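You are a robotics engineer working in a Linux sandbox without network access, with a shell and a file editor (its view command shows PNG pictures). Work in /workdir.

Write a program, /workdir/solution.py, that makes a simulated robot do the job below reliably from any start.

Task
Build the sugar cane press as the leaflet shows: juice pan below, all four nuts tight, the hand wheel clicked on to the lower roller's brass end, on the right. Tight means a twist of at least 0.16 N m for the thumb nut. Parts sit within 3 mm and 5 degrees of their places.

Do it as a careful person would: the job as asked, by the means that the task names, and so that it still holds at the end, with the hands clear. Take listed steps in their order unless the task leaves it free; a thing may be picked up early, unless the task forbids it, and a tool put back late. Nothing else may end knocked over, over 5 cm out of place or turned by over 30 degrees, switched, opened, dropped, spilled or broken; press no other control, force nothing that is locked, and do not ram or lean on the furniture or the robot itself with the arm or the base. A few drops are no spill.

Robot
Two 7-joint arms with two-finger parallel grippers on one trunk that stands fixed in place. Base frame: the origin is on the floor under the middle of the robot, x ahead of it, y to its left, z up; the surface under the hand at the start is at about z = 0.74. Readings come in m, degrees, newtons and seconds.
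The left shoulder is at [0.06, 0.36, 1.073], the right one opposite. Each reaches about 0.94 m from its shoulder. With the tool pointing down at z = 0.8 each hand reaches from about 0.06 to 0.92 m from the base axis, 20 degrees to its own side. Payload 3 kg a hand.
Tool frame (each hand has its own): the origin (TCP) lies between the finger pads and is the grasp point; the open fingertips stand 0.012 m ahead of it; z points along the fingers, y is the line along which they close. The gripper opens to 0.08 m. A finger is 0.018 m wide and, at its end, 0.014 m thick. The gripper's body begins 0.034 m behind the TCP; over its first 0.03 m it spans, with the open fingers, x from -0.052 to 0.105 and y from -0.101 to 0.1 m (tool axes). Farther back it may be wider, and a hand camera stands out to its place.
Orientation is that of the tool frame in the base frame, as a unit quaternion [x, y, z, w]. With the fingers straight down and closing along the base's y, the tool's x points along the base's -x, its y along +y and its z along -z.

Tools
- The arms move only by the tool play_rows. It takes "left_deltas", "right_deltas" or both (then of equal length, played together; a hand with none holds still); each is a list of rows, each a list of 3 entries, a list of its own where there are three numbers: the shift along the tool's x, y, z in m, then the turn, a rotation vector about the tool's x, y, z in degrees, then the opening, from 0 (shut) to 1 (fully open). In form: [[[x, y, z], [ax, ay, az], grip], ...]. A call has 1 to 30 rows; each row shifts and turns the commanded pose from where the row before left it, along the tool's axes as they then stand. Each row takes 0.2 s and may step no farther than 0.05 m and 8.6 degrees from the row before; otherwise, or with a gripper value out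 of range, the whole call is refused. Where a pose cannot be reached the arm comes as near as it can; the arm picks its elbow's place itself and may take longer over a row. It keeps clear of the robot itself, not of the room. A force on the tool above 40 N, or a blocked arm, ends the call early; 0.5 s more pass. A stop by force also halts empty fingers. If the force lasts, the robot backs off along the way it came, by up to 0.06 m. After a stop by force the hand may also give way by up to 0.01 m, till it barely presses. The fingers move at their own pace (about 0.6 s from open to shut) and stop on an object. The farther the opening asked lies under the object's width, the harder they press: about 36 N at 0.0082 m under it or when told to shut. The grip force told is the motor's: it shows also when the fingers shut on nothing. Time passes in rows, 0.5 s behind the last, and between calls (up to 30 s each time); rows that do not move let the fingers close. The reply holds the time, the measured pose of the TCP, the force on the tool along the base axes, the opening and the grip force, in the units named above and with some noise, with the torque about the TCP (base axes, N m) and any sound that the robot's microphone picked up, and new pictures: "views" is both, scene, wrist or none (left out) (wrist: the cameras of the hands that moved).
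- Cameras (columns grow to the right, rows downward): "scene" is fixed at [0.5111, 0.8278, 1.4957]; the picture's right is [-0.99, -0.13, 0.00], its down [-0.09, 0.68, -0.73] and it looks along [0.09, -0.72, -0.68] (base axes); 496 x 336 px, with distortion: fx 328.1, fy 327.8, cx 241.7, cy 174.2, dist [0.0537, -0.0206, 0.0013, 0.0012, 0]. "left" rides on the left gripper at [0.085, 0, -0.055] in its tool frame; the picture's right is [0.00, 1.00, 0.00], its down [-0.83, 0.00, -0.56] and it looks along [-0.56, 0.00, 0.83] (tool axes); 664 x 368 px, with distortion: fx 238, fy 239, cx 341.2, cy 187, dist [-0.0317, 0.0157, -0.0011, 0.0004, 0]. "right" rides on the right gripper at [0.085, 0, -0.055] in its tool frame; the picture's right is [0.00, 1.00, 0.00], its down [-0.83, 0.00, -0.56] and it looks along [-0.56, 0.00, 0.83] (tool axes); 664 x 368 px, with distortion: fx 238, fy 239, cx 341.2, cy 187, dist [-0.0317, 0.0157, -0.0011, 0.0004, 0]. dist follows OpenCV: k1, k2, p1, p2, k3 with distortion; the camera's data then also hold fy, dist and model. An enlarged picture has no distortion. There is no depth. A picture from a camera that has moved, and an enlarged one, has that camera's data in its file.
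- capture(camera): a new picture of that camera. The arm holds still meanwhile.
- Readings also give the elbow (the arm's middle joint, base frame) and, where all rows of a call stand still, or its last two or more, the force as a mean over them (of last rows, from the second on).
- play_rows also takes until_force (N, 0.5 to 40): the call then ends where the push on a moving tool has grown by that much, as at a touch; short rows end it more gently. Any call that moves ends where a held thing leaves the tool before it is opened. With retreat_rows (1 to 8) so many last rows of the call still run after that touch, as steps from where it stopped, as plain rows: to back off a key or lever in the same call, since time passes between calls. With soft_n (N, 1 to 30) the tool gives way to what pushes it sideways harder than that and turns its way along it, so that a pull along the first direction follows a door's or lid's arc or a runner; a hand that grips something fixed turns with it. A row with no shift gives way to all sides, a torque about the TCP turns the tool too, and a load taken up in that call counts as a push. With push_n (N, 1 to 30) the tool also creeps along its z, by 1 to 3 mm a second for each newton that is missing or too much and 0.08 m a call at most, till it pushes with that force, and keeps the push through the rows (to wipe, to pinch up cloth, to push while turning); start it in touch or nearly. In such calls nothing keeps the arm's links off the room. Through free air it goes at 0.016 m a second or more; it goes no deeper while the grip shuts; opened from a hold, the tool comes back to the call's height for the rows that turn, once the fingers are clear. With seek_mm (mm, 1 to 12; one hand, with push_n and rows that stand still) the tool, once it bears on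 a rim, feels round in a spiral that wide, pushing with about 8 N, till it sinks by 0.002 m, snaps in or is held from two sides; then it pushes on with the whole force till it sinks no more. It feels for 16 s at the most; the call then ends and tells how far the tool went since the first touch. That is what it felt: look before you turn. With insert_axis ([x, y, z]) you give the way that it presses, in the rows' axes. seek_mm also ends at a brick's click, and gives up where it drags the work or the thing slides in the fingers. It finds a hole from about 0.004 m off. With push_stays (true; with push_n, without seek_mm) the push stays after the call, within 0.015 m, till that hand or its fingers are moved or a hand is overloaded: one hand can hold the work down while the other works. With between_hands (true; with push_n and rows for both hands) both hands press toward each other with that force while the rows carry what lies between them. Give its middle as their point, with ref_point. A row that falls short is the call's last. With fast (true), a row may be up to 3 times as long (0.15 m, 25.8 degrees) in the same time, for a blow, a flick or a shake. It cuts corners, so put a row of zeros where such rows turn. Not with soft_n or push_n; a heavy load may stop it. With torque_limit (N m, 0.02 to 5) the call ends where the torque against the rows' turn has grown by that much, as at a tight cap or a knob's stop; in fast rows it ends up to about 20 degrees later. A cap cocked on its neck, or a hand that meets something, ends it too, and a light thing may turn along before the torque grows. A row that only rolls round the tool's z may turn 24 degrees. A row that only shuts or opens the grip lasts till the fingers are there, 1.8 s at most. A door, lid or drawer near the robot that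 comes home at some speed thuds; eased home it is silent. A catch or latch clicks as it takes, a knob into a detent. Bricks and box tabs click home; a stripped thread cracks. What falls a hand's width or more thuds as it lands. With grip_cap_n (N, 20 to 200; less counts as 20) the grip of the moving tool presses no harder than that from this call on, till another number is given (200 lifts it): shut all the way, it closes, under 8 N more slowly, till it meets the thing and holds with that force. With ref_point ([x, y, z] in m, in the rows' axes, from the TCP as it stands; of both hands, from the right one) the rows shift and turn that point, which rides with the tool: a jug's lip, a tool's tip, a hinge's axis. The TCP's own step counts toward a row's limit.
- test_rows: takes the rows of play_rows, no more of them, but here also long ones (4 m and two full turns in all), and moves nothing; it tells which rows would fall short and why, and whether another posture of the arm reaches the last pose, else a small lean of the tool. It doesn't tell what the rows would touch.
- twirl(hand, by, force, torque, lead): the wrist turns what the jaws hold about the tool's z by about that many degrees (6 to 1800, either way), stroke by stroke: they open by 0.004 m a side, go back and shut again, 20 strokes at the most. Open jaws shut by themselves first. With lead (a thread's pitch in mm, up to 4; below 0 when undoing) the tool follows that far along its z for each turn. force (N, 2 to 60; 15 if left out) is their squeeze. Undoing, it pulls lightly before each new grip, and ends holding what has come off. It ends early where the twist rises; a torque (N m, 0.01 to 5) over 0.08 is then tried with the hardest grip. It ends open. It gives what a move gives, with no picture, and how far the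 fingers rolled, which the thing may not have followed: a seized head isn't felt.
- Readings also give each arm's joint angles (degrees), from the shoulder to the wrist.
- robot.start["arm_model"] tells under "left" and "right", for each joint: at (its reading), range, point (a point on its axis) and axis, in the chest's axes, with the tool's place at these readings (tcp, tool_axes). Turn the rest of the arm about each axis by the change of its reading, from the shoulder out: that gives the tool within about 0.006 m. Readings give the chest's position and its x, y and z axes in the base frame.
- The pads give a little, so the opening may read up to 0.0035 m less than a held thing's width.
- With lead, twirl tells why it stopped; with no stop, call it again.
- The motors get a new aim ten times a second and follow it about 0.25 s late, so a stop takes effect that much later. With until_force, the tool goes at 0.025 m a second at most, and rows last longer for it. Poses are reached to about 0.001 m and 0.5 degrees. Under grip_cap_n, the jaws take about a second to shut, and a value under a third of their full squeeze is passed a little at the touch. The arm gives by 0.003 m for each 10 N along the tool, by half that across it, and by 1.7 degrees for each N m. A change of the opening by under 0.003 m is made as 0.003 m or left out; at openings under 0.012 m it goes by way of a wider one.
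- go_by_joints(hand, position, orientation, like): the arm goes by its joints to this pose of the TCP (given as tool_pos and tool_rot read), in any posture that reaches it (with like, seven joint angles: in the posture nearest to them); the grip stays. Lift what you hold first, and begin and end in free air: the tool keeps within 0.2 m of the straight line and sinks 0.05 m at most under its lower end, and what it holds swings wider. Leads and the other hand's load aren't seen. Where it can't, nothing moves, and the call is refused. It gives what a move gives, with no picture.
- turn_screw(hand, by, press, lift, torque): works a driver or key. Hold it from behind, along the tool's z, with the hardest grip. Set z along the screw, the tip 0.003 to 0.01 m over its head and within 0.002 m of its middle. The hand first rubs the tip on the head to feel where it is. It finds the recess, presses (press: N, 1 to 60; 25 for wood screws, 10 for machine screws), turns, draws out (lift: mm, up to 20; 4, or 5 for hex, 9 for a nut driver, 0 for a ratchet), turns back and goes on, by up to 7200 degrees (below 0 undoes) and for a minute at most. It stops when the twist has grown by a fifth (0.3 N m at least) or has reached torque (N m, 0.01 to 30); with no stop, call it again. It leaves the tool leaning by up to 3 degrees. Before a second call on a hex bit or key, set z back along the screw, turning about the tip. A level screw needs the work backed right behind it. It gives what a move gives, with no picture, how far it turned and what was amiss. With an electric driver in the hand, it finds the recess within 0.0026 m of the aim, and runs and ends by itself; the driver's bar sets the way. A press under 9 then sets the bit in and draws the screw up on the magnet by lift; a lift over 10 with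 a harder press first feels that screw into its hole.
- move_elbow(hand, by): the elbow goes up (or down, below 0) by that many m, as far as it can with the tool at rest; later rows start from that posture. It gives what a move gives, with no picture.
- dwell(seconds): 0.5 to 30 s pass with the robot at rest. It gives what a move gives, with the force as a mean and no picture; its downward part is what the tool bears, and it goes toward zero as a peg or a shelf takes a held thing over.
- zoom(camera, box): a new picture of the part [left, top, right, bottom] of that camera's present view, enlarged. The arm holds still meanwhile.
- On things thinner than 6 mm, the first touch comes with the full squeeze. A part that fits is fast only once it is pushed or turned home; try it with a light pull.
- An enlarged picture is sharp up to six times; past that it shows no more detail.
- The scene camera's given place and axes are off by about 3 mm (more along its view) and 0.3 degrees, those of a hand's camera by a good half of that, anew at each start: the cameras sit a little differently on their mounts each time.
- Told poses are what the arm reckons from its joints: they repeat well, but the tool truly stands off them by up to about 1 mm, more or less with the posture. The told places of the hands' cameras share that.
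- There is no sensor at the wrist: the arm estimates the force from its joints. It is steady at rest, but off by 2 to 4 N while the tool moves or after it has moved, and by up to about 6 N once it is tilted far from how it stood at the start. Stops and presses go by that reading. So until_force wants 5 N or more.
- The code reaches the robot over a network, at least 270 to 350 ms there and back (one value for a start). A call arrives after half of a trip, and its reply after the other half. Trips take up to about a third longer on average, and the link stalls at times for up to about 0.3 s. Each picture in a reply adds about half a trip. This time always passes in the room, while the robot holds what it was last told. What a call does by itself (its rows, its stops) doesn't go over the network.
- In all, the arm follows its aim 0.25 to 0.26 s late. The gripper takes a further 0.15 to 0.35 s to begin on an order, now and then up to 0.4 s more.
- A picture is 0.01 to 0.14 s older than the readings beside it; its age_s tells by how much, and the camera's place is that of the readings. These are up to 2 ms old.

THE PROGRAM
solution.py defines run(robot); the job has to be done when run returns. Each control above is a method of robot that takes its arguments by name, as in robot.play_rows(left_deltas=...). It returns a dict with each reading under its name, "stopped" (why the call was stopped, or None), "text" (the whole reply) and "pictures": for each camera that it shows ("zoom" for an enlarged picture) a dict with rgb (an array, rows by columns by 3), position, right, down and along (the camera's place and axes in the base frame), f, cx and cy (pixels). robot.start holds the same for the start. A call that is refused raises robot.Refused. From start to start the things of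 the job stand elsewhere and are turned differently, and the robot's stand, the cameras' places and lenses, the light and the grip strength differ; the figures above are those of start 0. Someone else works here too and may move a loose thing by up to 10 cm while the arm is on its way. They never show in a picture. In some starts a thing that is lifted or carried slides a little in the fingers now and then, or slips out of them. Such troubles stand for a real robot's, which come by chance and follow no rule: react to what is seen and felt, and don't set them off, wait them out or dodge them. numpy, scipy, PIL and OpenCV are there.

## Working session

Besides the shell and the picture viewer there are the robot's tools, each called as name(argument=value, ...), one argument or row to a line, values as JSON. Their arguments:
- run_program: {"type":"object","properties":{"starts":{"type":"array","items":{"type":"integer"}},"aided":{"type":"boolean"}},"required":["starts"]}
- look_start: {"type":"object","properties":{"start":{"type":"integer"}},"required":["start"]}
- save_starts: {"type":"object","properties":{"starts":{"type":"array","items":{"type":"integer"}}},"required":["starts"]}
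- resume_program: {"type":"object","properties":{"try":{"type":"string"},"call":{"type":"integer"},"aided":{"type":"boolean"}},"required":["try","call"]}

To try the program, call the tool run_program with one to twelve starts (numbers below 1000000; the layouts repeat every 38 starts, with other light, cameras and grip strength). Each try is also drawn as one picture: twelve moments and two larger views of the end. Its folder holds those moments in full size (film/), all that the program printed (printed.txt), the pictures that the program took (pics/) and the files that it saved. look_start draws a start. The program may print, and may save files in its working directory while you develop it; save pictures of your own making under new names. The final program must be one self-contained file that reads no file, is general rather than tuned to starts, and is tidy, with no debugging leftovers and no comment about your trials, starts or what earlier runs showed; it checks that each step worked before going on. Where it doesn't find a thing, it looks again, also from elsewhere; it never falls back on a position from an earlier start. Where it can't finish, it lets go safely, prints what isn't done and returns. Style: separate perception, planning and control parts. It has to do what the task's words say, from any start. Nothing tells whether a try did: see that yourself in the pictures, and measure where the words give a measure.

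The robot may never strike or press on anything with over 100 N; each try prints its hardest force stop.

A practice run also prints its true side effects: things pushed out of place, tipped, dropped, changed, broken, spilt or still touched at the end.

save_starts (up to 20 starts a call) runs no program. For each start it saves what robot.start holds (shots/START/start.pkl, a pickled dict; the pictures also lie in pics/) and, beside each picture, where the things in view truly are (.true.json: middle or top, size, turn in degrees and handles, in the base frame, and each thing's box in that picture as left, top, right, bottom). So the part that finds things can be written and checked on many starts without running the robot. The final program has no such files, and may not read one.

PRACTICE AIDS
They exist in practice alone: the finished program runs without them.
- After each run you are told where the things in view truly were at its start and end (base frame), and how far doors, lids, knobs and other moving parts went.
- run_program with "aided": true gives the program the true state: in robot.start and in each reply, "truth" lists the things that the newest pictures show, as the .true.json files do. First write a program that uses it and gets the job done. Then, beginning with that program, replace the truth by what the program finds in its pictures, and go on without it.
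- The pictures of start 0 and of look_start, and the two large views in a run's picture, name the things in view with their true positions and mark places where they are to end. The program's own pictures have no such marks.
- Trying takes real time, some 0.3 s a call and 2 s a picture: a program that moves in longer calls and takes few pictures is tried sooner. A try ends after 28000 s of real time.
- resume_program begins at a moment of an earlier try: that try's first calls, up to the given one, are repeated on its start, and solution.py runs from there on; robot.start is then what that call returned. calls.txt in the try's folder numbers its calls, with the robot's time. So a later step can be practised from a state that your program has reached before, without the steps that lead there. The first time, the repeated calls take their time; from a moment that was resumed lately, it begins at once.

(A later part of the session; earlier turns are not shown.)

```bash
cd /workdir; sed -n 1,340p src/d_planning.py
```

```text
# ============================================================================
# Planning
# ============================================================================

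TRAVEL_MARGIN = 0.010   # room kept round the hand on its way
WORK_MARGIN = 0.003     # room kept round it where it takes or seats a part
WRIST_BEND = 14         # a straighter wrist than this swings about
GOOD_ENOUGH = 1.5       # the cost of a transfer that leaves nothing to wish for
HOVER = 0.075           # height from which a part is looked at and taken


def pointing(heading, tilt=0.0):
    """The tool pointing down. At heading 180 its camera is on the far side, and a tilt leans it back."""
    return turn(Z, heading) @ turn(Y, tilt + 180)


def lean_and_heading(pose):
    """Splits an orientation into a lean from straight down (a rotation vector) and a heading."""
    axis = np.cross(-Z, pose[:3, 2])
    lean = axis / (np.linalg.norm(axis) + 1e-12) * angle_between(-Z, pose[:3, 2])
    return lean, bearing_of(-(turn(lean, -1) @ pose)[:3, 0])


def glide(start, end, stride=0.04, sweep=8.0):
    """Poses along the straight line from start to end, two to a stride; start is left out."""
    (first_lean, first_heading), (last_lean, last_heading) = lean_and_heading(start), lean_and_heading(end)
    spin = wrap(last_heading - first_heading)
    count = 2 * int(1 + max(distance(start, end) / stride, np.hypot(spin, np.linalg.norm(last_lean - first_lean)) / sweep))
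    return [placed(turn(first_lean + (last_lean - first_lean) * part) @ pointing(first_heading + spin * part),
                   start[:3, 3] + (end[:3, 3] - start[:3, 3]) * part) for part in np.arange(1, count + 1) / count]


# ---- The arms ------------------------------------------------------------------

@dataclass
class Posture:
    joints: np.ndarray
    tool: np.ndarray
    points: np.ndarray   # a point on each joint's axis
    axes: np.ndarray


class Arm:
    """The joint model of one arm, kept clear of its limits and of a straight elbow."""

    def __init__(self, model, chest):
        self.home = np.array(model["at"])
        self.low, self.high = (np.array(model["range"]) + (8, -8)).T
        self.low[3] = 42
        self.points = carry(chest, model["point"])
        self.axes = np.array(model["axis"]) @ chest[:3, :3].T
        self.tool = shift(*model["tcp"])
        self.tool[:3, :3] = Rotation.from_matrix(np.array(model["tool_axes"]).T).as_matrix()
        self.tool = chest @ self.tool
        self.shoulder = self.points[0]

    def posture(self, joints):
        rotation, offset, points, axes = np.eye(3), np.zeros(3), [], []
        for point, axis, angle in zip(self.points, self.axes, np.radians(joints - self.home)):
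            points.append(rotation @ point + offset)
            axes.append(rotation @ axis)
            rotation = rotation @ cv2.Rodrigues(axis * angle)[0]
            offset = points[-1] - rotation @ point
        tool = shift(*offset)
        tool[:3, :3] = rotation
        return Posture(joints, tool @ self.tool, np.array(points), np.array(axes))

    def reach(self, pose, joints, rounds=8):
        """The posture near these joints that puts the tool at the pose, or None."""
        for _ in range(rounds):
            posture = self.posture(joints)
            miss = np.concatenate([pose[:3, 3] - posture.tool[:3, 3],
                                   0.3 * cv2.Rodrigues(pose[:3, :3] @ posture.tool[:3, :3].T)[0][:, 0]])
            if np.linalg.norm(miss) < 0.0006:
                return posture if np.all((joints > self.low) & (joints < self.high)) else None
            effect = np.vstack([np.cross(posture.axes, posture.tool[:3, 3] - posture.points).T, 0.3 * posture.axes.T])
            step = np.degrees(effect.T @ np.linalg.solve(effect @ effect.T + 2e-5 * np.eye(6), miss))
            joints = joints + step * min(1.0, 15 / np.abs(step).max())
            joints[3] = max(joints[3], self.low[3] - 5)
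        return None

    def may_reach(self, pose):
        """A quick test of whether the wrist would lie within the arm's length."""
        return np.linalg.norm(carry(pose, (0, 0, -FLANGE)) - self.shoulder) < 0.81

    def reach_afresh(self, pose):
        """The same from an easy posture turned toward the pose; for a leaning tool, also with the forearm rolled."""
        found, toward = [], bearing_of(pose[:3, 3] - self.shoulder)
        for swivel, roll, bend in ((0, 0, 65), (20, -100, 40), (-20, 100, 40)):
            joints = np.array([(toward - swivel) * self.axes[0, 2], 20, swivel * self.axes[0, 2], 105, roll * self.axes[0, 2], bend, -45])
            easy = self.posture(joints)
            across = (inverse(easy.tool) @ pose)[:2, :2]
            spin = np.degrees(np.arctan2(across[1, 0] - across[0, 1], across[0, 0] + across[1, 1]))
            joints[6] = np.clip(joints[6] + spin * np.sign(easy.axes[6] @ easy.tool[:3, 2]), self.low[6], self.high[6])
            found += filter(None, [self.reach(pose, joints, rounds=25)])
            if angle_between(-Z, pose[:3, 2]) < 28 or (found and found[-1].joints[5] > 20):
                break
        return min(found, key=self.strain, default=None)

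    def strain(self, posture):
        """Grows as the posture nears a joint's limit or the wrist lies straight."""
        slack = np.minimum(posture.joints - self.low, self.high - posture.joints)
        return float(np.sum(np.clip(1 - slack / 25, 0, 1)) + np.clip(1 - posture.joints[5] / 25, 0, 1.5))


# ---- What is in the way --------------------------------------------------------

def box_gap(balls, limits):
    """The least distance from the balls to any of the boxes."""
    limits = np.asarray(limits)
    outside = np.maximum(np.maximum(limits[..., 0] - balls[:, None, :3], balls[:, None, :3] - limits[..., 1]), 0)
    return (np.sqrt((outside ** 2).sum(axis=2)).min(axis=1) - balls[:, 3]).min(initial=1.0)


def rod_gap(balls, start, end, radius):
    line, offsets = np.subtract(end, start), balls[:, :3] - start
    along = np.clip(offsets @ line / (line @ line), 0, 1)
    return (np.linalg.norm(offsets - along[:, None] * line, axis=1) - balls[:, 3]).min(initial=1.0) - radius


@functools.lru_cache(maxsize=64)
def hand_shape(opening):
    """The boxes round the hand, and the corners of those round its body and round its fingers."""
    fingers = finger_boxes(opening)
    body, tips = (np.vstack([box(*limits) for limits in boxes]) for boxes in (HAND_BOXES, fingers))
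    camera = np.vstack([box(*((at - radius, at + radius) for at in end)) for *ends, radius in HAND_RODS[:1] for end in ends])
    return np.array(HAND_BOXES + fingers), np.vstack([body, camera]), tips


@dataclass
class Load:
    """A part in the fingers."""
    kind: Kind
    pose: np.ndarray   # in tool axes
    width: float       # of what the fingers close on


class Room:
    """Measures the gaps between a hand and the things, the table and the wall."""

    def __init__(self, balls, wall):
        self.balls, self.wall = balls, wall
        self.tree = cKDTree(balls[:, :3])

    def near(self, pose, centre, radius):
        """The balls round a point, in the axes of the pose."""
        return carry_balls(inverse(pose), self.balls[self.tree.query_ball_point(carry(pose, centre), radius)])

    def hand_gap(self, tool, opening):
        """The least gap round the hand; gaps over 0.03 are not told apart."""
        boxes, body, tips = hand_shape(opening)
        balls = self.near(tool, (0, 0, -0.11), 0.20)
        balls = balls[(balls[:, 2] < 0.045) & (np.abs(balls[:, 0] - 0.03) < 0.115) & (np.abs(balls[:, 1]) < 0.135)]
        body, tips = carry(tool, body), carry(tool, tips)
        gap = min(0.03, body[:, 2].min() - TABLE, (tips[:, 2].min() - TABLE) * 2.5, self.wall - body[:, 0].max())
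        return min(gap, box_gap(balls, boxes), *(rod_gap(balls, *limits) for limits in HAND_RODS)) if len(balls) else gap

    def wrist_gap(self, posture):
        elbow, wrist, flange = posture.points[3], posture.points[4], carry(posture.tool, (0, 0, -FLANGE))
        motor = 0.045 * posture.axes[5]
        rods = (wrist, flange, 0.056), (wrist - motor, wrist + motor, 0.056), (wrist, elbow, 0.075)
        balls = self.near(np.eye(4), wrist, 0.3)
        return min(*(rod_gap(balls, *limits) for limits in rods), wrist[2] - 0.08 - TABLE, self.wall - wrist[0] - 0.07)

    def part_gap(self, kind, pose):
        """The gap round the box that encloses a part; the table is left out."""
        centres, radii = kind.balls[:, :3], kind.balls[:, 3:]
        limits = np.column_stack([(centres - radii).min(axis=0), (centres + radii).max(axis=0)])
        return box_gap(self.near(pose, (0, 0, 0), np.abs(limits).max() * 1.5 + 0.03), [limits])

    def lets_see(self, tool, thing):
        """Whether nothing stands between the hand's camera and a part."""
        eye = (tool @ CAMERA)[:3, 3]
        line = (eye - thing.position) / np.linalg.norm(eye - thing.position)
        return rod_gap(self.balls, eye, thing.position + line * (0.6 * thing.kind.length + 0.015), 0.012) > 0

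    def load_gap(self, tool, load):
        pose = tool @ load.pose
        balls = carry_balls(pose, load.kind.balls)
        return min(self.part_gap(load.kind, pose), (balls[:, 2] - balls[:, 3]).min() - TABLE)


def follow(arm, room, joints, poses, opening, margin, load, least_bend):
    """The last posture of a way through the poses, or None where one is blocked or out of reach."""
    for pose in poses[::-1]:
        if room.hand_gap(pose, opening) < margin or (load and room.load_gap(pose, load) < margin):
            return None
    posture = None
    for pose in poses:
        posture = arm.reach(pose, joints)
        if (posture is None or np.abs(posture.joints - joints).max() > 20 or posture.joints[5] < least_bend
                or room.wrist_gap(posture) < margin):
            return None
        joints = posture.joints
    return posture


def routes(arm, room, joints, start, end, opening, load=None):
    """Free ways from start to end, the low and direct ones first, each as (poses, last posture).

    A way may rise first, may bow toward the shoulder and may stand the tool upright in its middle.
    """
    margin = min(TRAVEL_MARGIN, *(0.7 * room.hand_gap(pose, opening) for pose in (start, end)),
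                 *(0.7 * room.load_gap(pose, load) for pose in (start, end) if load))
    goal = arm.reach_afresh(end)
    if goal is None:
        return
    (first_lean, first_heading), (last_lean, last_heading) = lean_and_heading(start), lean_and_heading(end)
    spin = wrap(last_heading - first_heading)
    if abs(joints[6] + spin * np.sign(goal.axes[6, 2]) - goal.joints[6]) > 180:
        spin -= 360 * np.sign(spin)
    least_bend = min(WRIST_BEND, joints[5] - 3, goal.joints[5] - 3)
    rises = [0.0] + list(np.arange(max(start[2, 3], end[2, 3]), TABLE + 0.42, 0.035))
    for height, bow, kept in itertools.product(rises, (0, 0.07, 0.16), (1, 0.5, 0)):
        first, last = (moved(pose, Z * max(height - pose[2, 3], 0)) for pose in (start, end))
        corners = [start, first, last, end]
        for part in (2 / 3, 1 / 3):
            place = first[:3, 3] + (last - first)[:3, 3] * part
            inward = (arm.shoulder - place) * (1, 1, 0)
            lean = turn(first_lean + (last_lean - first_lean) * part, kept)
            corners.insert(2, placed(lean @ pointing(first_heading + spin * part), place + inward / np.linalg.norm(inward) * bow))
        legs = [glide(a, b) for a, b in zip(corners, corners[1:])]
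        rise, sink = (leg + leg[-1:] * 2 if distance(a, b) else [] for leg, a, b in ((legs[0], start, first), (legs[4], last, end)))
        poses = rise + legs[1] + legs[2] + legs[3] + [last] * 2 * bool(sink) + sink[:-2]
        posture = follow(arm, room, joints, poses, opening, margin, load, least_bend)
        if posture is not None:
            yield poses, posture


def ways_home(arm, room, posture, opening, load):
    """Free ways from a posture to the open air before the shoulder, with no spin of the tool."""
    home = placed(pointing(lean_and_heading(posture.tool)[1]), arm.shoulder + (0.42, 0, 0.02))
    return routes(arm, room, posture.joints, posture.tool, home, opening, load)


HEADINGS = (180, 150, -150, 120, -120, 90, -90, 45, -45, 0)


def viewpoints(point, span, tilts=(24, 10, 38, 0), headings=HEADINGS, above=10):
    """Tool poses from which the camera sees a point from that far, so many degrees above the picture's middle."""
    for tilt, heading in itertools.product(tilts, headings):
        tool = pointing(heading, tilt)
        camera = tool @ CAMERA @ turn(X, above)
        yield placed(tool, point - span * camera[:3, 2] - camera[:3, 3])


# ---- Ways to hold a part, and its places in the press --------------------------

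@dataclass
class Grip:
    pose: np.ndarray     # of the tool, in the part's axes
    width: float         # of what the fingers close on
    awkwardness: float
    seats: bool = True   # whether it is good for seating, or only for moving the part about


@dataclass
class Handling:
    grips: list
    symmetries: list     # turns of the part that change nothing
    seats: list          # its places, in the frame's axes
    entry: np.ndarray    # from a seat to where the part is lined up with it
    lays: list           # poses in which it is set down to be taken again
    halfway: list = ()   # the same for a part that is being turned over
    touches: list = ()   # points over which a fingertip can drag it
    short: float = 0.0   # how far before its seat the hand may let go

    def __post_init__(self):
        self.grips.sort(key=lambda grip: grip.awkwardness)


def both_ways(*sizes):
    return sorted({sign * size for size in sizes for sign in SIDES}, key=abs)


def bearing_handling(kind, level, depth, short):
    """Fingers on the long faces. Where the studs keep the hand out, the bearing slides the last bit down them.

    No grip lies on the middle of the notch, where a pad can wedge. A toppled bearing is stood on its end first.
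    """
    height = np.ptp(kind.corners[:, 2])
    grips = [Grip(shift(along, 0, height / 2 - depth) @ pointing(180, tilt), 0.020,
                  abs(tilt) / 60 + abs(along) * 12 + 0.4 * (tilt < 0), seats=tilt > -15)   # the camera has to see the holes
             for along in both_ways(0.007, 0.020, 0.034) for tilt in both_ways(0, 12, 25, 40, 55)]
    grips += [Grip(turn(X, roll) @ shift(-0.034 * np.sign(tilt), 0, up) @ pointing(180, tilt), width, 1 + abs(tilt - 45) / 60, False)
              for roll, up, width in ((90, 0.0075, height), (-90, 0.0075, height), (180, height / 2 - depth, 0.020))
              for tilt in (45, 30, -28)]
    return Handling(grips, [UPRIGHT, turn(Z, 180)], [shift(0, side * STUD_Y, level + height / 2) for side in SIDES],
                    entry=Z * (STUD_TOP - level + 0.018), lays=kind.rests[:1],
                    halfway=resting(kind.solids, ON_END, turn(Y, -90)),
                    touches=[X * along for along in both_ways(0.019, 0.033)], short=short)


def roller_handling(kind, level, ends):
    grips = [Grip(shift(0, -side * along, height) @ pointing(side * 90, tilt), 2 * ROLLER_RADIUS,
                  abs(tilt) / 30 + along * 40 + height * 100)
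             for along in (0.003, 0.02) for height in (0.002, 0.007) for side in SIDES for tilt in both_ways(0, 18)]
    symmetries = [turn(Z, end) @ turn(Y, roll) for end in ends for roll in both_ways(0, 6, 12, 18, 26, 35)]
    return Handling(grips, symmetries, [shift(z=level)], entry=Z * (STUD_TOP - level + 0.034), lays=kind.rests[1:])


def pan_handling():
    """A pinch on an end wall or on a side wall."""
    pinch = PAN_HEIGHT / 2 - 0.008
    grips = [Grip(shift(0.001 - PAN_X, along, pinch) @ pointing(side * 90, tilt), 0.002, abs(tilt) / 60 + abs(along) * 10)
             for side in SIDES for along in both_ways(0, 0.024) for tilt in both_ways(0, 15, 30)]
    grips += [Grip(shift(along, side * (PAN_Y - 0.001), pinch) @ pointing(180, tilt), 0.002, 0.5 + abs(tilt) / 60)
              for side in SIDES for along in both_ways(0, 0.058) for tilt in both_ways(0, 20, 40)]
    return Handling(grips, [UPRIGHT, turn(Z, 180)], [shift(z=PLATE_TOP + PAN_HEIGHT / 2)], entry=Z * 0.19, lays=PAN.rests)


def nut_handling():
    """Fingers on the head. A nut that lies on its head is turned in two steps, each let go a little before its end."""
    width = 2 * NUT_RADIUS
    grips = [Grip(shift(z=0.006 + min(abs(tilt), 10) * 0.0004) @ pointing(0, tilt), width, abs(tilt) / 3, seats=abs(tilt) <= 10)
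             for tilt in both_ways(0, 5, 10, 22)]
    grips += [Grip(face @ shift(0.0045 * np.sign(tilt), 0, 0.009) @ pointing(0, tilt), width, 8, False)
              for face in (UPRIGHT, UPSIDE_DOWN) for tilt in (35, 48, 56, -32, -41)]
    seats = [shift(end * STUD_X, side * STUD_Y, CLAMP_TOP + NUT_HEIGHT / 2) for end in SIDES[::-1] for side in SIDES]
    return Handling(grips, [turn(Z, angle) for angle in range(0, 360, 15)], seats, entry=Z * (STUD_TOP - CLAMP_TOP + 0.022),
                    lays=resting(NUT.solids, *(turn(Y, lean) for lean in both_ways(0, 10))),
                    halfway=resting(NUT.solids, *(turn(Y, side * lean) for side in SIDES for lean in (90, 100))),
                    touches=[0 * X])


def wheel_handling():
    """The wheel is heavy and swings on its rim, so the fingers hold its hub, their leading corners between the spokes."""
    grips = [Grip(face @ shift(y=-0.0025) @ pointing(side * 90, -side * tilt) @ shift(side * 0.009, 0, -0.012), 2 * HUB_RADIUS,
                  abs(tilt - 42) / 40 + 0.5 * (side > 0), seats=face is UPRIGHT)
             for face in (UPRIGHT, turn(Z, 180)) for side in SIDES for tilt in (30, 40, 52, 64)]
    return Handling(grips, [turn(Y, angle) for angle in range(0, 360, 60)], [shift(0, -SHOULDER - HUB_FACE, LOWER_AXIS)],
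                    entry=-Y * 0.036, lays=WHEEL.rests[1:2])


HANDLING = {
    PAN: pan_handling(),
    BOTTOM: bearing_handling(BOTTOM, PEDESTAL_TOP, 0.0045, 0.064),
    DRIVE_ROLLER: roller_handling(DRIVE_ROLLER, LOWER_AXIS, (0,)),
```

```bash
cd /workdir; sed -n 341,680p src/d_planning.py
```

```text
    SPACER: bearing_handling(SPACER, LOWER_AXIS, 0.006, 0.020),
    PLAIN_ROLLER: roller_handling(PLAIN_ROLLER, UPPER_AXIS, (0, 180)),
    CLAMP: bearing_handling(CLAMP, UPPER_AXIS, 0.004, 0.012),
    NUT: nut_handling(),
    WHEEL: wheel_handling(),
}
JAW_ROOM, RELEASE_ROOM = 0.012, 0.006


def settled(kind, pose):
    """The rest into which a part falls from a pose that is near to one."""
    up = pose[2, :3]
    downs = [(rest, symmetry) for rest in kind.rests for symmetry in HANDLING[kind].symmetries]
    rest, symmetry = max(downs, key=lambda pair: (pair[0] @ pair[1])[2, :3] @ up - abs(TABLE + pair[0][2, 3] - pose[2, 3]))
    heading = pose @ inverse(rest @ symmetry)
    return shift(*pose[:2, 3], TABLE) @ turn(Z, bearing_of(heading[:3, 0])) @ rest


def way_up(kind, tool):
    """From a grip on a part to where the hand waits over it; over the wheel, it has to back out from under the rim."""
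    back = tool[:3, 2] * (-1, -1, 0)
    return Z * 0.066 + 0.05 * back / (np.linalg.norm(back) + 1e-9) if kind is WHEEL else Z * HOVER


# ---- Choosing what to do --------------------------------------------------------

class Scene:
    """What is known of the table."""

    def __init__(self):
        self.frame = None
        self.leaflet = None
        self.things = []
        self.stands = {}                   # poses of the wheel in its holder and of the rollers in their rest
        self.strangers = np.zeros((0, 4))  # balls round things that have no part in the job
        self.ground = np.zeros((0, 3))     # middles of patches of bare table

    def loose(self, kind=None):
        return [thing for thing in self.things if not thing.seated and kind in (None, thing.kind)]

    def outlines(self, *without):
        """A group of balls for each known thing."""
        fixed = [carry_balls(pose, kind.balls) for kind, pose in ((FRAME, self.frame), (LEAFLET, self.leaflet)) if pose is not None]
        stands = [carry_balls(pose, STANDS[kind]) for kind, pose in self.stands.items()]
        return fixed + stands + [thing.balls() for thing in self.things if thing not in without]

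    def room(self, *without):
        wall = np.inf if self.leaflet is None else self.leaflet[0, 3] + 0.19
        return Room(np.vstack([self.strangers] + self.outlines(*without)), wall)

    def is_on_table(self, point):
        x, y, _ = carry(inverse(self.frame), point)
        return -0.42 < x < 0.28 and abs(y) < 0.8 and (abs(x) > 0.088 or abs(y) > 0.085)

    def missing(self):
        return [kind for kind in LOOSE_KINDS if sum(thing.kind is kind for thing in self.things) < kind.count]

    def add(self, finds):
        """Takes in new finds. Of two in one place, or of too many of a kind, the surer ones stay."""
        things = [thing for thing in self.things if thing.seated]
        for thing in sorted(self.loose() + finds, key=lambda thing: -thing.sureness):
            wanted = sum(other.kind is thing.kind for other in things) < thing.kind.count
            if wanted and not any(distance(thing.pose, other.pose) < 0.45 * (thing.kind.size + other.kind.size)
                                  for other in things if not other.seated):
                things.append(thing)
        self.things = things

    def note_stands(self):
        for thing in self.loose():
            if thing.kind in STANDS and abs(thing.position[2] - TABLE - thing.kind.rests[0][2, 3]) < 0.002:
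                self.stands[thing.kind] = shift(*thing.position) @ turn(Z, bearing_of(thing.pose[:3, 1]) - 90)

    def is_bare(self, point):
        return np.linalg.norm((self.ground - point)[:, :2], axis=1).min(initial=1.0) < 2 * GROUND_STEP

    def free_spots(self, kind, near, *without):
        """Points of bare table, well clear of all else; those near a place and within both arms' reach come first."""
        radius = np.linalg.norm(kind.balls[:, :3], axis=1).max()
        around = cKDTree(self.ground).query_ball_point(self.ground, radius, return_length=True)
        points = self.ground[around > 0.9 * np.pi * (radius / GROUND_STEP) ** 2]
        others = np.vstack([self.room(*without).balls[:, :2], near[:2]])
        clearance = cKDTree(others).query(points[:, :2])[0] - radius
        farthest = np.hypot(points[:, 0] - 0.06, np.abs(points[:, 1]) + 0.36)
        merit = (np.minimum(clearance, 0.07) - 0.05 * np.linalg.norm(points - near, axis=1)
                 - 0.2 * np.clip(farthest - 0.74, 0, 0.2))
        merit[(clearance < 0.012) | (np.linalg.norm(points - self.frame[:3, 3], axis=1) < 0.15 + radius)] = -np.inf
        for _ in range(10):
            if merit.max(initial=-np.inf) == -np.inf:
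                return
            point = points[np.argmax(merit)]
            merit[np.linalg.norm(points - point, axis=1) < 0.06] = -np.inf
            yield point


@dataclass
class Stance:
    """A hand on a part, with a measure of how awkward that is."""
    side: str
    cost: float
    part: np.ndarray
    tool: np.ndarray
    short: float       # how far before that pose the hand has to stop
    posture: Posture   # of the arm before it goes in

    @property
    def outer(self):
        return self.posture.tool


@dataclass
class Transfer:
    """A part is taken and brought to its seat or to another place."""
    thing: Thing
    grip: Grip
    take: Stance
    put: Stance
    cost: float
    to_seat: bool = False

    @property
    def load(self):
        return Load(self.thing.kind, inverse(self.grip.pose), self.grip.width)


@dataclass
class Drag:
    """A fingertip presses on a part and slides it over the table."""
    thing: Thing
    press: Stance
    opening: float
    step: np.ndarray


def way_in(room, tool, opening, entry, most_short):
    """How far before its pose the hand must stop on its way in (or None), and the least gap till there."""
    length = np.linalg.norm(entry)
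    near = np.arange(0, most_short + 0.001, 0.004)
    gap, short = 1.0, None
    for left in np.concatenate([np.linspace(near[-1], length, 5)[1:], near[::-1]]):
        here = room.hand_gap(moved(tool, entry * left / length), opening)
        if here < WORK_MARGIN:
            break
        gap, short = min(gap, here), left if left <= near[-1] else None
    return short, gap


def by_cost(options):
    return sorted(options, key=lambda option: option.cost)


class Planner:
    """Chooses the hand, the grip and, where a part can't go straight to its seat, a detour."""

    def __init__(self, arms, scene):
        self.arms, self.scene = arms, scene
        self.failed = []   # stances that went wrong

    # ---- Where a hand can be ----

    def stances(self, room, part, tool, opening, entry, most_short=0.0):
        """The hands that can come in along the entry to a tool pose."""
        lean = angle_between(-Z, tool[:3, 2])
        arms = {side: arm for side, arm in self.arms.items() if lean < 80 and arm.may_reach(tool)}
        short, gap = way_in(room, tool, opening, entry, most_short) if arms else (None, 0.0)
        for side, arm in arms.items() if short is not None else ():
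            failures = sum(other.side == side and distance(other.tool, tool) < 0.01 and swing(other.tool, tool) < 10
                           for other in self.failed)
            inner = failures < 2 and arm.reach_afresh(moved(tool, entry * short / np.linalg.norm(entry)))
            outer = inner and arm.reach(moved(tool, entry), inner.joints, rounds=15)
            if outer and min(room.wrist_gap(inner), room.wrist_gap(outer)) > 0.006:
                cost = max(arm.strain(inner), arm.strain(outer)) + lean / 60 + 0.005 / gap + short * 20 + 2 * failures
                yield Stance(side, cost + 2 * abs(tool[2, 1]), part, tool, short, outer)

    def table_stances(self, room, kind, parts, grip):
        tools = [part @ grip.pose for part in parts]
        slant = 0.6 if kind in (*ROLLERS, WHEEL) else 0.1   # the others would be tipped by jaws that close at a slant
        return by_cost(stance for part, tool in zip(parts, tools) if abs(tool[2, 1]) < slant
                       for stance in self.stances(room, part, tool, grip.width + JAW_ROOM, way_up(kind, tool)))

    def takes(self, room, thing, grip):
        parts = [thing.pose @ symmetry for symmetry in HANDLING[thing.kind].symmetries]
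        return self.table_stances(room, thing.kind, parts, grip)

    def seat_stances(self, room, kind, seat, grip):
        handling = HANDLING[kind]
        parts = [self.scene.frame @ seat @ symmetry for symmetry in handling.symmetries if grip.seats]
        return by_cost(stance for part in parts for stance in self.stances(
            room, part, part @ grip.pose, grip.width + RELEASE_ROOM, handling.entry, handling.short))

    def can_take(self, room, thing):
        return any(self.takes(room, thing, grip) for grip in HANDLING[thing.kind].grips)

    # ---- Transfers ----

    def can_carry(self, room, transfer):
        """Whether the hand gets to the part, and with it to the other end, directly or by way of the open air."""
        arm, start, end = self.arms[transfer.take.side], transfer.take.posture, transfer.put.posture
        width, load = transfer.grip.width, transfer.load
        return any(ways_home(arm, room, start, width, load)) and (
            any(routes(arm, room, start.joints, start.tool, end.tool, width, load)) or any(ways_home(arm, room, end, width, load)))

    def best_transfer(self, thing, puts_for, busy_side=None, to_beat=np.inf):
        """The easiest way to take a part and bring it to one of the stances that a grip allows, or None."""
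        room, best = self.scene.room(thing), None
        for grip in HANDLING[thing.kind].grips:
            if 2 * grip.awkwardness + GOOD_ENOUGH > to_beat:
                break
            takes = self.takes(room, thing, grip)
            options = [Transfer(thing, grip, take, put, grip.awkwardness + take.cost + put.cost + 0.3 * (take.side != busy_side)
                                + abs(take.posture.joints[6] - put.posture.joints[6]) / 300)
                       for put in (puts_for(room, grip) if takes else ()) for take in takes if take.side == put.side]
            for option in by_cost(options)[:3]:
                if option.cost < to_beat and self.can_carry(room, option):
                    best, to_beat = option, option.cost
        return best

    def seating(self, things, seat, busy_side=None):
        """A transfer that takes one of the parts straight to the seat, or None."""
        best = None
        for thing in things:
            best = self.best_transfer(thing, lambda room, grip: self.seat_stances(room, thing.kind, seat, grip),
                                      busy_side, best.cost if best else np.inf) or best
        return best and replace(best, to_seat=True)

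    def places(self, kind, lays, near, *without):
        """Groups of poses in which a part can be set down; for the wheel, its holder comes first."""
        holder = self.scene.stands.get(kind) if kind is WHEEL else None
        if holder is not None and np.linalg.norm(holder[:3, 3] - near) > 0.01:
            yield [holder, holder @ turn(Z, 180)]
        for point in self.scene.free_spots(kind, near, *without) if lays else ():
            yield [shift(*point) @ turn(Z, heading) @ lay for lay in lays for heading in range(0, 360, 30)]

    def relays(self, thing, lays):
        """Transfers that take a part to free places."""
        if self.can_take(self.scene.room(thing), thing):
            transfers = (self.best_transfer(thing, lambda room, grip: self.table_stances(room, thing.kind, parts, grip))
                         for parts in self.places(thing.kind, lays, thing.position, thing))
            yield from itertools.islice(filter(None, transfers), 4)

    def set_downs(self, side, load, near):
        """Stances in which a hand can get rid of what it holds."""
        handling, room = HANDLING[load.kind], self.scene.room()
        grip = Grip(inverse(load.pose), load.width, 0)
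        for lays in (handling.lays, handling.halfway, load.kind.rests[1:]):
            for parts in self.places(load.kind, lays, near):
                yield from [stance for stance in self.table_stances(room, load.kind, parts, grip) if stance.side == side][:2]

    # ---- Drags ----

    def presses(self, room, thing):
        """Ways to put the shut fingers, or one of the open ones, on top of a part: (stance, opening)."""
        top, found = carry(thing.pose, thing.kind.corners)[:, 2].max(), []
        for touch, heading, tilt, finger in itertools.product(
                HANDLING[thing.kind].touches, range(0, 360, 15), (0, 15, -15, 30, -30, 45), (0, -1, 1)):
            tool, opening = pointing(heading, tilt), 0.078 * abs(finger)
            tip = tool[:3, :3] @ (-0.009 * np.sign(tilt), finger * (opening / 2 + 0.007), 0.012)
            tool = placed(tool, carry(thing.pose, touch) * (1, 1, 0) + Z * top - tip)
            if room.hand_gap(tool, opening) > WORK_MARGIN:
                found += [(stance, opening) for stance in self.stances(room, thing.pose, tool, opening, Z * HOVER)]
        return sorted(found, key=lambda press: press[0].cost + 5 * press[1])

    def drags(self, thing):
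        """Drags to where the part can be taken, the short ones first. A tall part is dragged only lengthwise."""
        kind, room = thing.kind, self.scene.room(thing)
        presses = self.presses(room, thing)
        margin, height = min(room.part_gap(kind, thing.pose), WORK_MARGIN), 2 * (thing.position[2] - TABLE)
        ways = [(turn(Z, bearing_of(thing.pose[:3, 0]) + angle)[:3, 0], presses) for angle in range(0, 360, 15)
                if height * abs(np.sin(np.radians(angle))) < 0.0225]
        for length in np.arange(0.01, 0.2, 0.01):
            ways = [(way, [(press, opening) for press, opening in presses
                           if room.hand_gap(moved(press.tool, way * length), opening) > WORK_MARGIN])
                    for way, presses in ways if presses and room.part_gap(kind, moved(thing.pose, way * length)) >= margin]
            for way, presses in ways:
                spare = moved(thing.pose, way * (length - 0.005))   # the part may lag behind the finger
                if presses and self.scene.is_bare(spare[:3, 3]) and self.can_take(room, Thing(kind, spare)):
                    yield from itertools.islice((Drag(thing, press, opening, way * length) for press, opening in presses
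                                                 if self.can_drag(room, press, opening, way * length)), 1)

    def can_drag(self, room, press, opening, step):
        arm, end = self.arms[press.side], moved(press.tool, step)
        poses = glide(press.outer, press.tool) + glide(press.tool, end) + glide(end, moved(end, Z * HOVER))
        return (follow(arm, room, press.posture.joints, poses, opening, WORK_MARGIN, None, 5) is not None
                and any(ways_home(arm, room, press.posture, opening, None)))

    # ---- Detours ----

    @staticmethod
    def after(move, test):
        """What a test gives with the part where the move would leave it."""
        thing, pose = move.thing, move.thing.pose
        thing.pose = moved(pose, move.step) if isinstance(move, Drag) else settled(thing.kind, move.put.part)
        outcome = test()
        thing.pose = pose
        return outcome

    def blockers(self, kind, seat):
        """The loose parts that stand in the way of taking or seating a part of this kind, fewest first."""
        loose, groups = self.scene.loose(), []
        bare = self.scene.room(*loose)
        rooms = {other: Room(other.balls(), bare.wall) for other in loose}
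        for thing, grip in itertools.product(self.scene.loose(kind), HANDLING[kind].grips):
            puts = self.seat_stances(bare, kind, seat, grip)[:4]
            for take, put in itertools.product(self.takes(bare, thing, grip)[:4], puts or [None]):
                tools = [take.tool, moved(take.tool, Z * HOVER / 2)] + ([moved(put.tool, Z * put.short)] if put else [])
                group = [other for other in loose if other is not thing and (
                    min(rooms[other].hand_gap(tool, grip.width + JAW_ROOM) for tool in tools) < WORK_MARGIN
                    or rooms[other].part_gap(kind, self.scene.frame @ seat) < 0.001)]
                direct = put and put.side == take.side
                groups.append((not direct, len(group) + (WHEEL in [other.kind for other in group]), take.cost, group))
        return list(dict.fromkeys(thing for *_, group in sorted(groups, key=lambda entry: entry[:3]) for thing in group))

    def next_move(self, kind, seat, busy_side=None):
        """The transfer to the seat; failing that, the plainest move that makes one possible; or None."""
        things, handling = self.scene.loose(kind), HANDLING[kind]

        def seats():
            return self.seating(things, seat, busy_side)

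        def nears(thing):
            return seats() or any(self.after(move, seats) for move in self.relays(thing, handling.lays))

        def moves():
            yield seats()
            for thing in things:
                yield from (move for move in self.relays(thing, handling.lays) if self.after(move, seats))
            for thing in things:
                yield from (move for move in itertools.islice(self.drags(thing), 8) if self.after(move, lambda: nears(thing)))
                yield from (move for move in self.relays(thing, handling.halfway) if self.after(move, lambda: nears(thing)))
            clearings = [move for other in self.blockers(kind, seat)[:3]
                         for move in itertools.islice(self.relays(other, HANDLING[other.kind].lays), 2)]
            yield from (move for move in clearings if self.after(move, seats))
            yield from clearings

        return next(filter(None, moves()), None)
```

```bash
cd /workdir; cat src/e_control.py
```

```text
# ============================================================================
# Control
# ============================================================================

FULL_OPENING = 0.08
EMPTY = 0.0012    # shut fingers that read less than this hold nothing
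TOUCH = 7.0       # newtons at which a careful move stops
OPEN_AIR = 1.04   # the height above which the arm may swing freely


class Trouble(Exception):
    """A step went wrong; the job looks again and has another go."""


class Slip(Trouble):
    """A part slipped in the fingers or out of them, which says nothing against the plan."""


def rows_through(poses, opening):
    steps = [inverse(last) @ pose for last, pose in zip(poses, poses[1:])]
    grip = float(np.clip(opening / FULL_OPENING, 0, 1))
    return [[step[:3, 3].tolist(), rotation_vector(step).tolist(), grip] for step in steps]


class Hand:
    """Drives one arm with its gripper and its camera."""

    def __init__(self, robot, side, arm):
        self.robot, self.side, self.arm = robot, side, arm
        self.lens = robot.start["pictures"][side]
        self.sounds = ""
        self.read(robot.start)
        self.aim = self.pose            # the pose that the motors were last told
        self.opening = self.width       # as last asked for
        self.load = None
        self.correction = np.eye(4)     # from the camera's told place to its true one
        self.wood = None                # the table's tone in this camera
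        self.frame = None               # the frame's pose as this hand sees it

    def read(self, reply):
        self.pose = shift(*reply[self.side + "_tool_pos"])
        self.pose[:3, :3] = Rotation.from_quat(reply[self.side + "_tool_rot"]).as_matrix()
        self.joints = np.array(reply[self.side + "_joint angles"], float)
        self.force = np.array(reply[self.side + "_force"])
        self.width = reply[self.side + "_grip_width"]
        self.sounds += str(reply.get("heard") or "")

    def order(self, control, **arguments):
        """Calls one of the robot's controls and checks the hold; tells why the call was stopped, if it was."""
        try:
            reply = control(**arguments)
        except self.robot.Refused as refusal:
            raise Trouble(f"the robot refused an order: {refusal}") from None
        self.read(reply)
        load = self.load
        if load and abs(self.width - load.width) > min(0.005, load.width / 2):
            self.aim, self.load = self.pose, replace(load, width=self.width) if self.width > EMPTY else None
            raise Slip(f"the {load.kind.name} slipped")
        return reply["stopped"] or ""

    def send_rows(self, poses, **options):
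        return self.order(self.robot.play_rows, **{self.side + "_deltas": rows_through([self.aim] + poses, self.opening)}, **options)

    # ---- Moving ----

    def play(self, poses, **options):
        """Goes through the poses; tells why it stopped early, if it did."""
        strides = []
        for last, pose in zip([self.aim] + poses, poses):
            count = 1 + int(max(distance(last, pose) / 0.047, swing(last, pose) / 8.3))
            strides += [blend(last, pose, (index + 1) / count) for index in range(count)]
        while strides:
            batch, strides = strides[:30], strides[30:]
            stopped = self.send_rows(batch, **options)
            if stopped or distance(batch[-1], self.pose) > 0.008 or swing(batch[-1], self.pose) > 3:
                self.aim = self.pose
                return stopped or "it fell short"
            # The readings scatter round the aim, so they correct it only by a part.
            self.aim = batch[-1] if strides else blend(batch[-1], self.pose, 0.2)
        return ""

    def run_through(self, poses):
        stopped = self.play(poses)
        if stopped:
            raise Trouble(f"the {self.side} hand did not get through: {stopped}")

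    def move(self, *poses, stride=0.03):
        """Goes in straight lines from pose to pose, with a halt at each corner."""
        legs = [glide(start, end, stride=stride)[1::2] + [end] for start, end in zip((self.aim,) + poses, poses)]
        self.run_through([pose for leg in legs for pose in leg][:-1])

    def feel(self, pose, force=TOUCH, stride=0.005):
        """Moves slowly toward a pose; tells whether it touched something on the way."""
        return bool(self.play(glide(self.aim, pose, stride=stride)[1::2], until_force=force))

    def nudge(self, step):
        """Shifts the aim by a small step, whether or not the tool can follow; the arm's give makes a force of it."""
        poses = [moved(self.aim, step * part / 3) for part in (1, 2, 3)]
        self.aim = self.pose if self.send_rows(poses) else poses[-1]

    def seek(self, direction, reach):
        """Presses lightly that way and feels round for a hole."""
        self.send_rows([self.aim] * 5, push_n=7, seek_mm=1000 * reach, insert_axis=(direction @ self.pose[:3, :3]).tolist())
        self.aim = self.pose

    def set_opening(self, opening):
        self.opening = opening
        self.play([self.aim])

    def rest(self):
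        self.order(self.robot.dwell, seconds=0.5)

    def twirl(self, **options):
        stopped = self.order(self.robot.twirl, hand=self.side, **options)
        self.aim, self.opening = self.pose, self.width
        return stopped

    # ---- Going round things ----

    def take_first(self, ways):
        """Goes along the first of the ways that the robot says it can follow; tells whether there was one."""
        for poses, _ in itertools.islice(ways, 4):
            rows = rows_through([self.aim] + poses[::-1][::len(poses) // 30 + 1][::-1], self.opening)
            if "would fall short" not in self.robot.test_rows(**{self.side + "_deltas": rows})["text"]:
                self.run_through(poses[1::2])
                return True
        return False

    def travel(self, pose, room):
        """Goes to a pose, if need be changing the arm's posture in the open air; tells whether it found a way."""
        arm, opening = self.arm, max(self.width, self.opening)
        if self.take_first(routes(arm, room, self.joints, self.aim, pose, opening, self.load)):
            return True
        goal = arm.reach_afresh(pose)
        way_back, home = next(ways_home(arm, room, goal, opening, self.load) if goal else iter(()), (None, None))
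        if home is None:
            return False
        if not self.take_first(ways_home(arm, room, replace(home, joints=self.joints, tool=self.aim), opening, self.load)):
            self.play(glide(self.aim, moved(self.aim, Z * max(OPEN_AIR + 0.02 - self.aim[2, 3], 0)))[1::2])
        if self.pose[2, 3] < OPEN_AIR:
            return False
        self.order(self.robot.go_by_joints, hand=self.side, position=home.tool[:3, 3].tolist(),
                   orientation=Rotation.from_matrix(home.tool[:3, :3]).as_quat().tolist(), like=home.joints.tolist())
        self.aim = self.pose
        return self.take_first(itertools.chain([(way_back[-2::-1] + [pose], goal)],
                                               routes(arm, room, self.joints, self.aim, pose, opening, self.load)))

    # ---- Looking ----

    def view(self, points=None):
        """A picture of all that the camera sees, or an enlarged one round the points."""
        height, width = self.lens["rgb"].shape[:2]
        limits = np.array([0, 0, width, height])
        if points is not None:
            local = carry(inverse(self.pose @ CAMERA), points)
            pixels = local[:, :2] / np.maximum(local[:, 2:], 0.01) * self.lens["f"] + (self.lens["cx"], self.lens["cy"])
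            pixels = np.clip(pixels, 0, (width, height))
            middle, half = (pixels.max(axis=0) + pixels.min(axis=0)) / 2, np.maximum(np.ptp(pixels, axis=0) / 2 + 18, 55)
            limits = np.clip(np.concatenate([middle - half, middle + half]), 0, (width, height) * 2)
        picture = self.robot.zoom(camera=self.side, box=[int(limit) for limit in limits])["pictures"]["zoom"]
        if self.wood is None:
            self.wood = table_tone(picture["rgb"])
        return View(picture, self.correction, self.wood, self.width)
```

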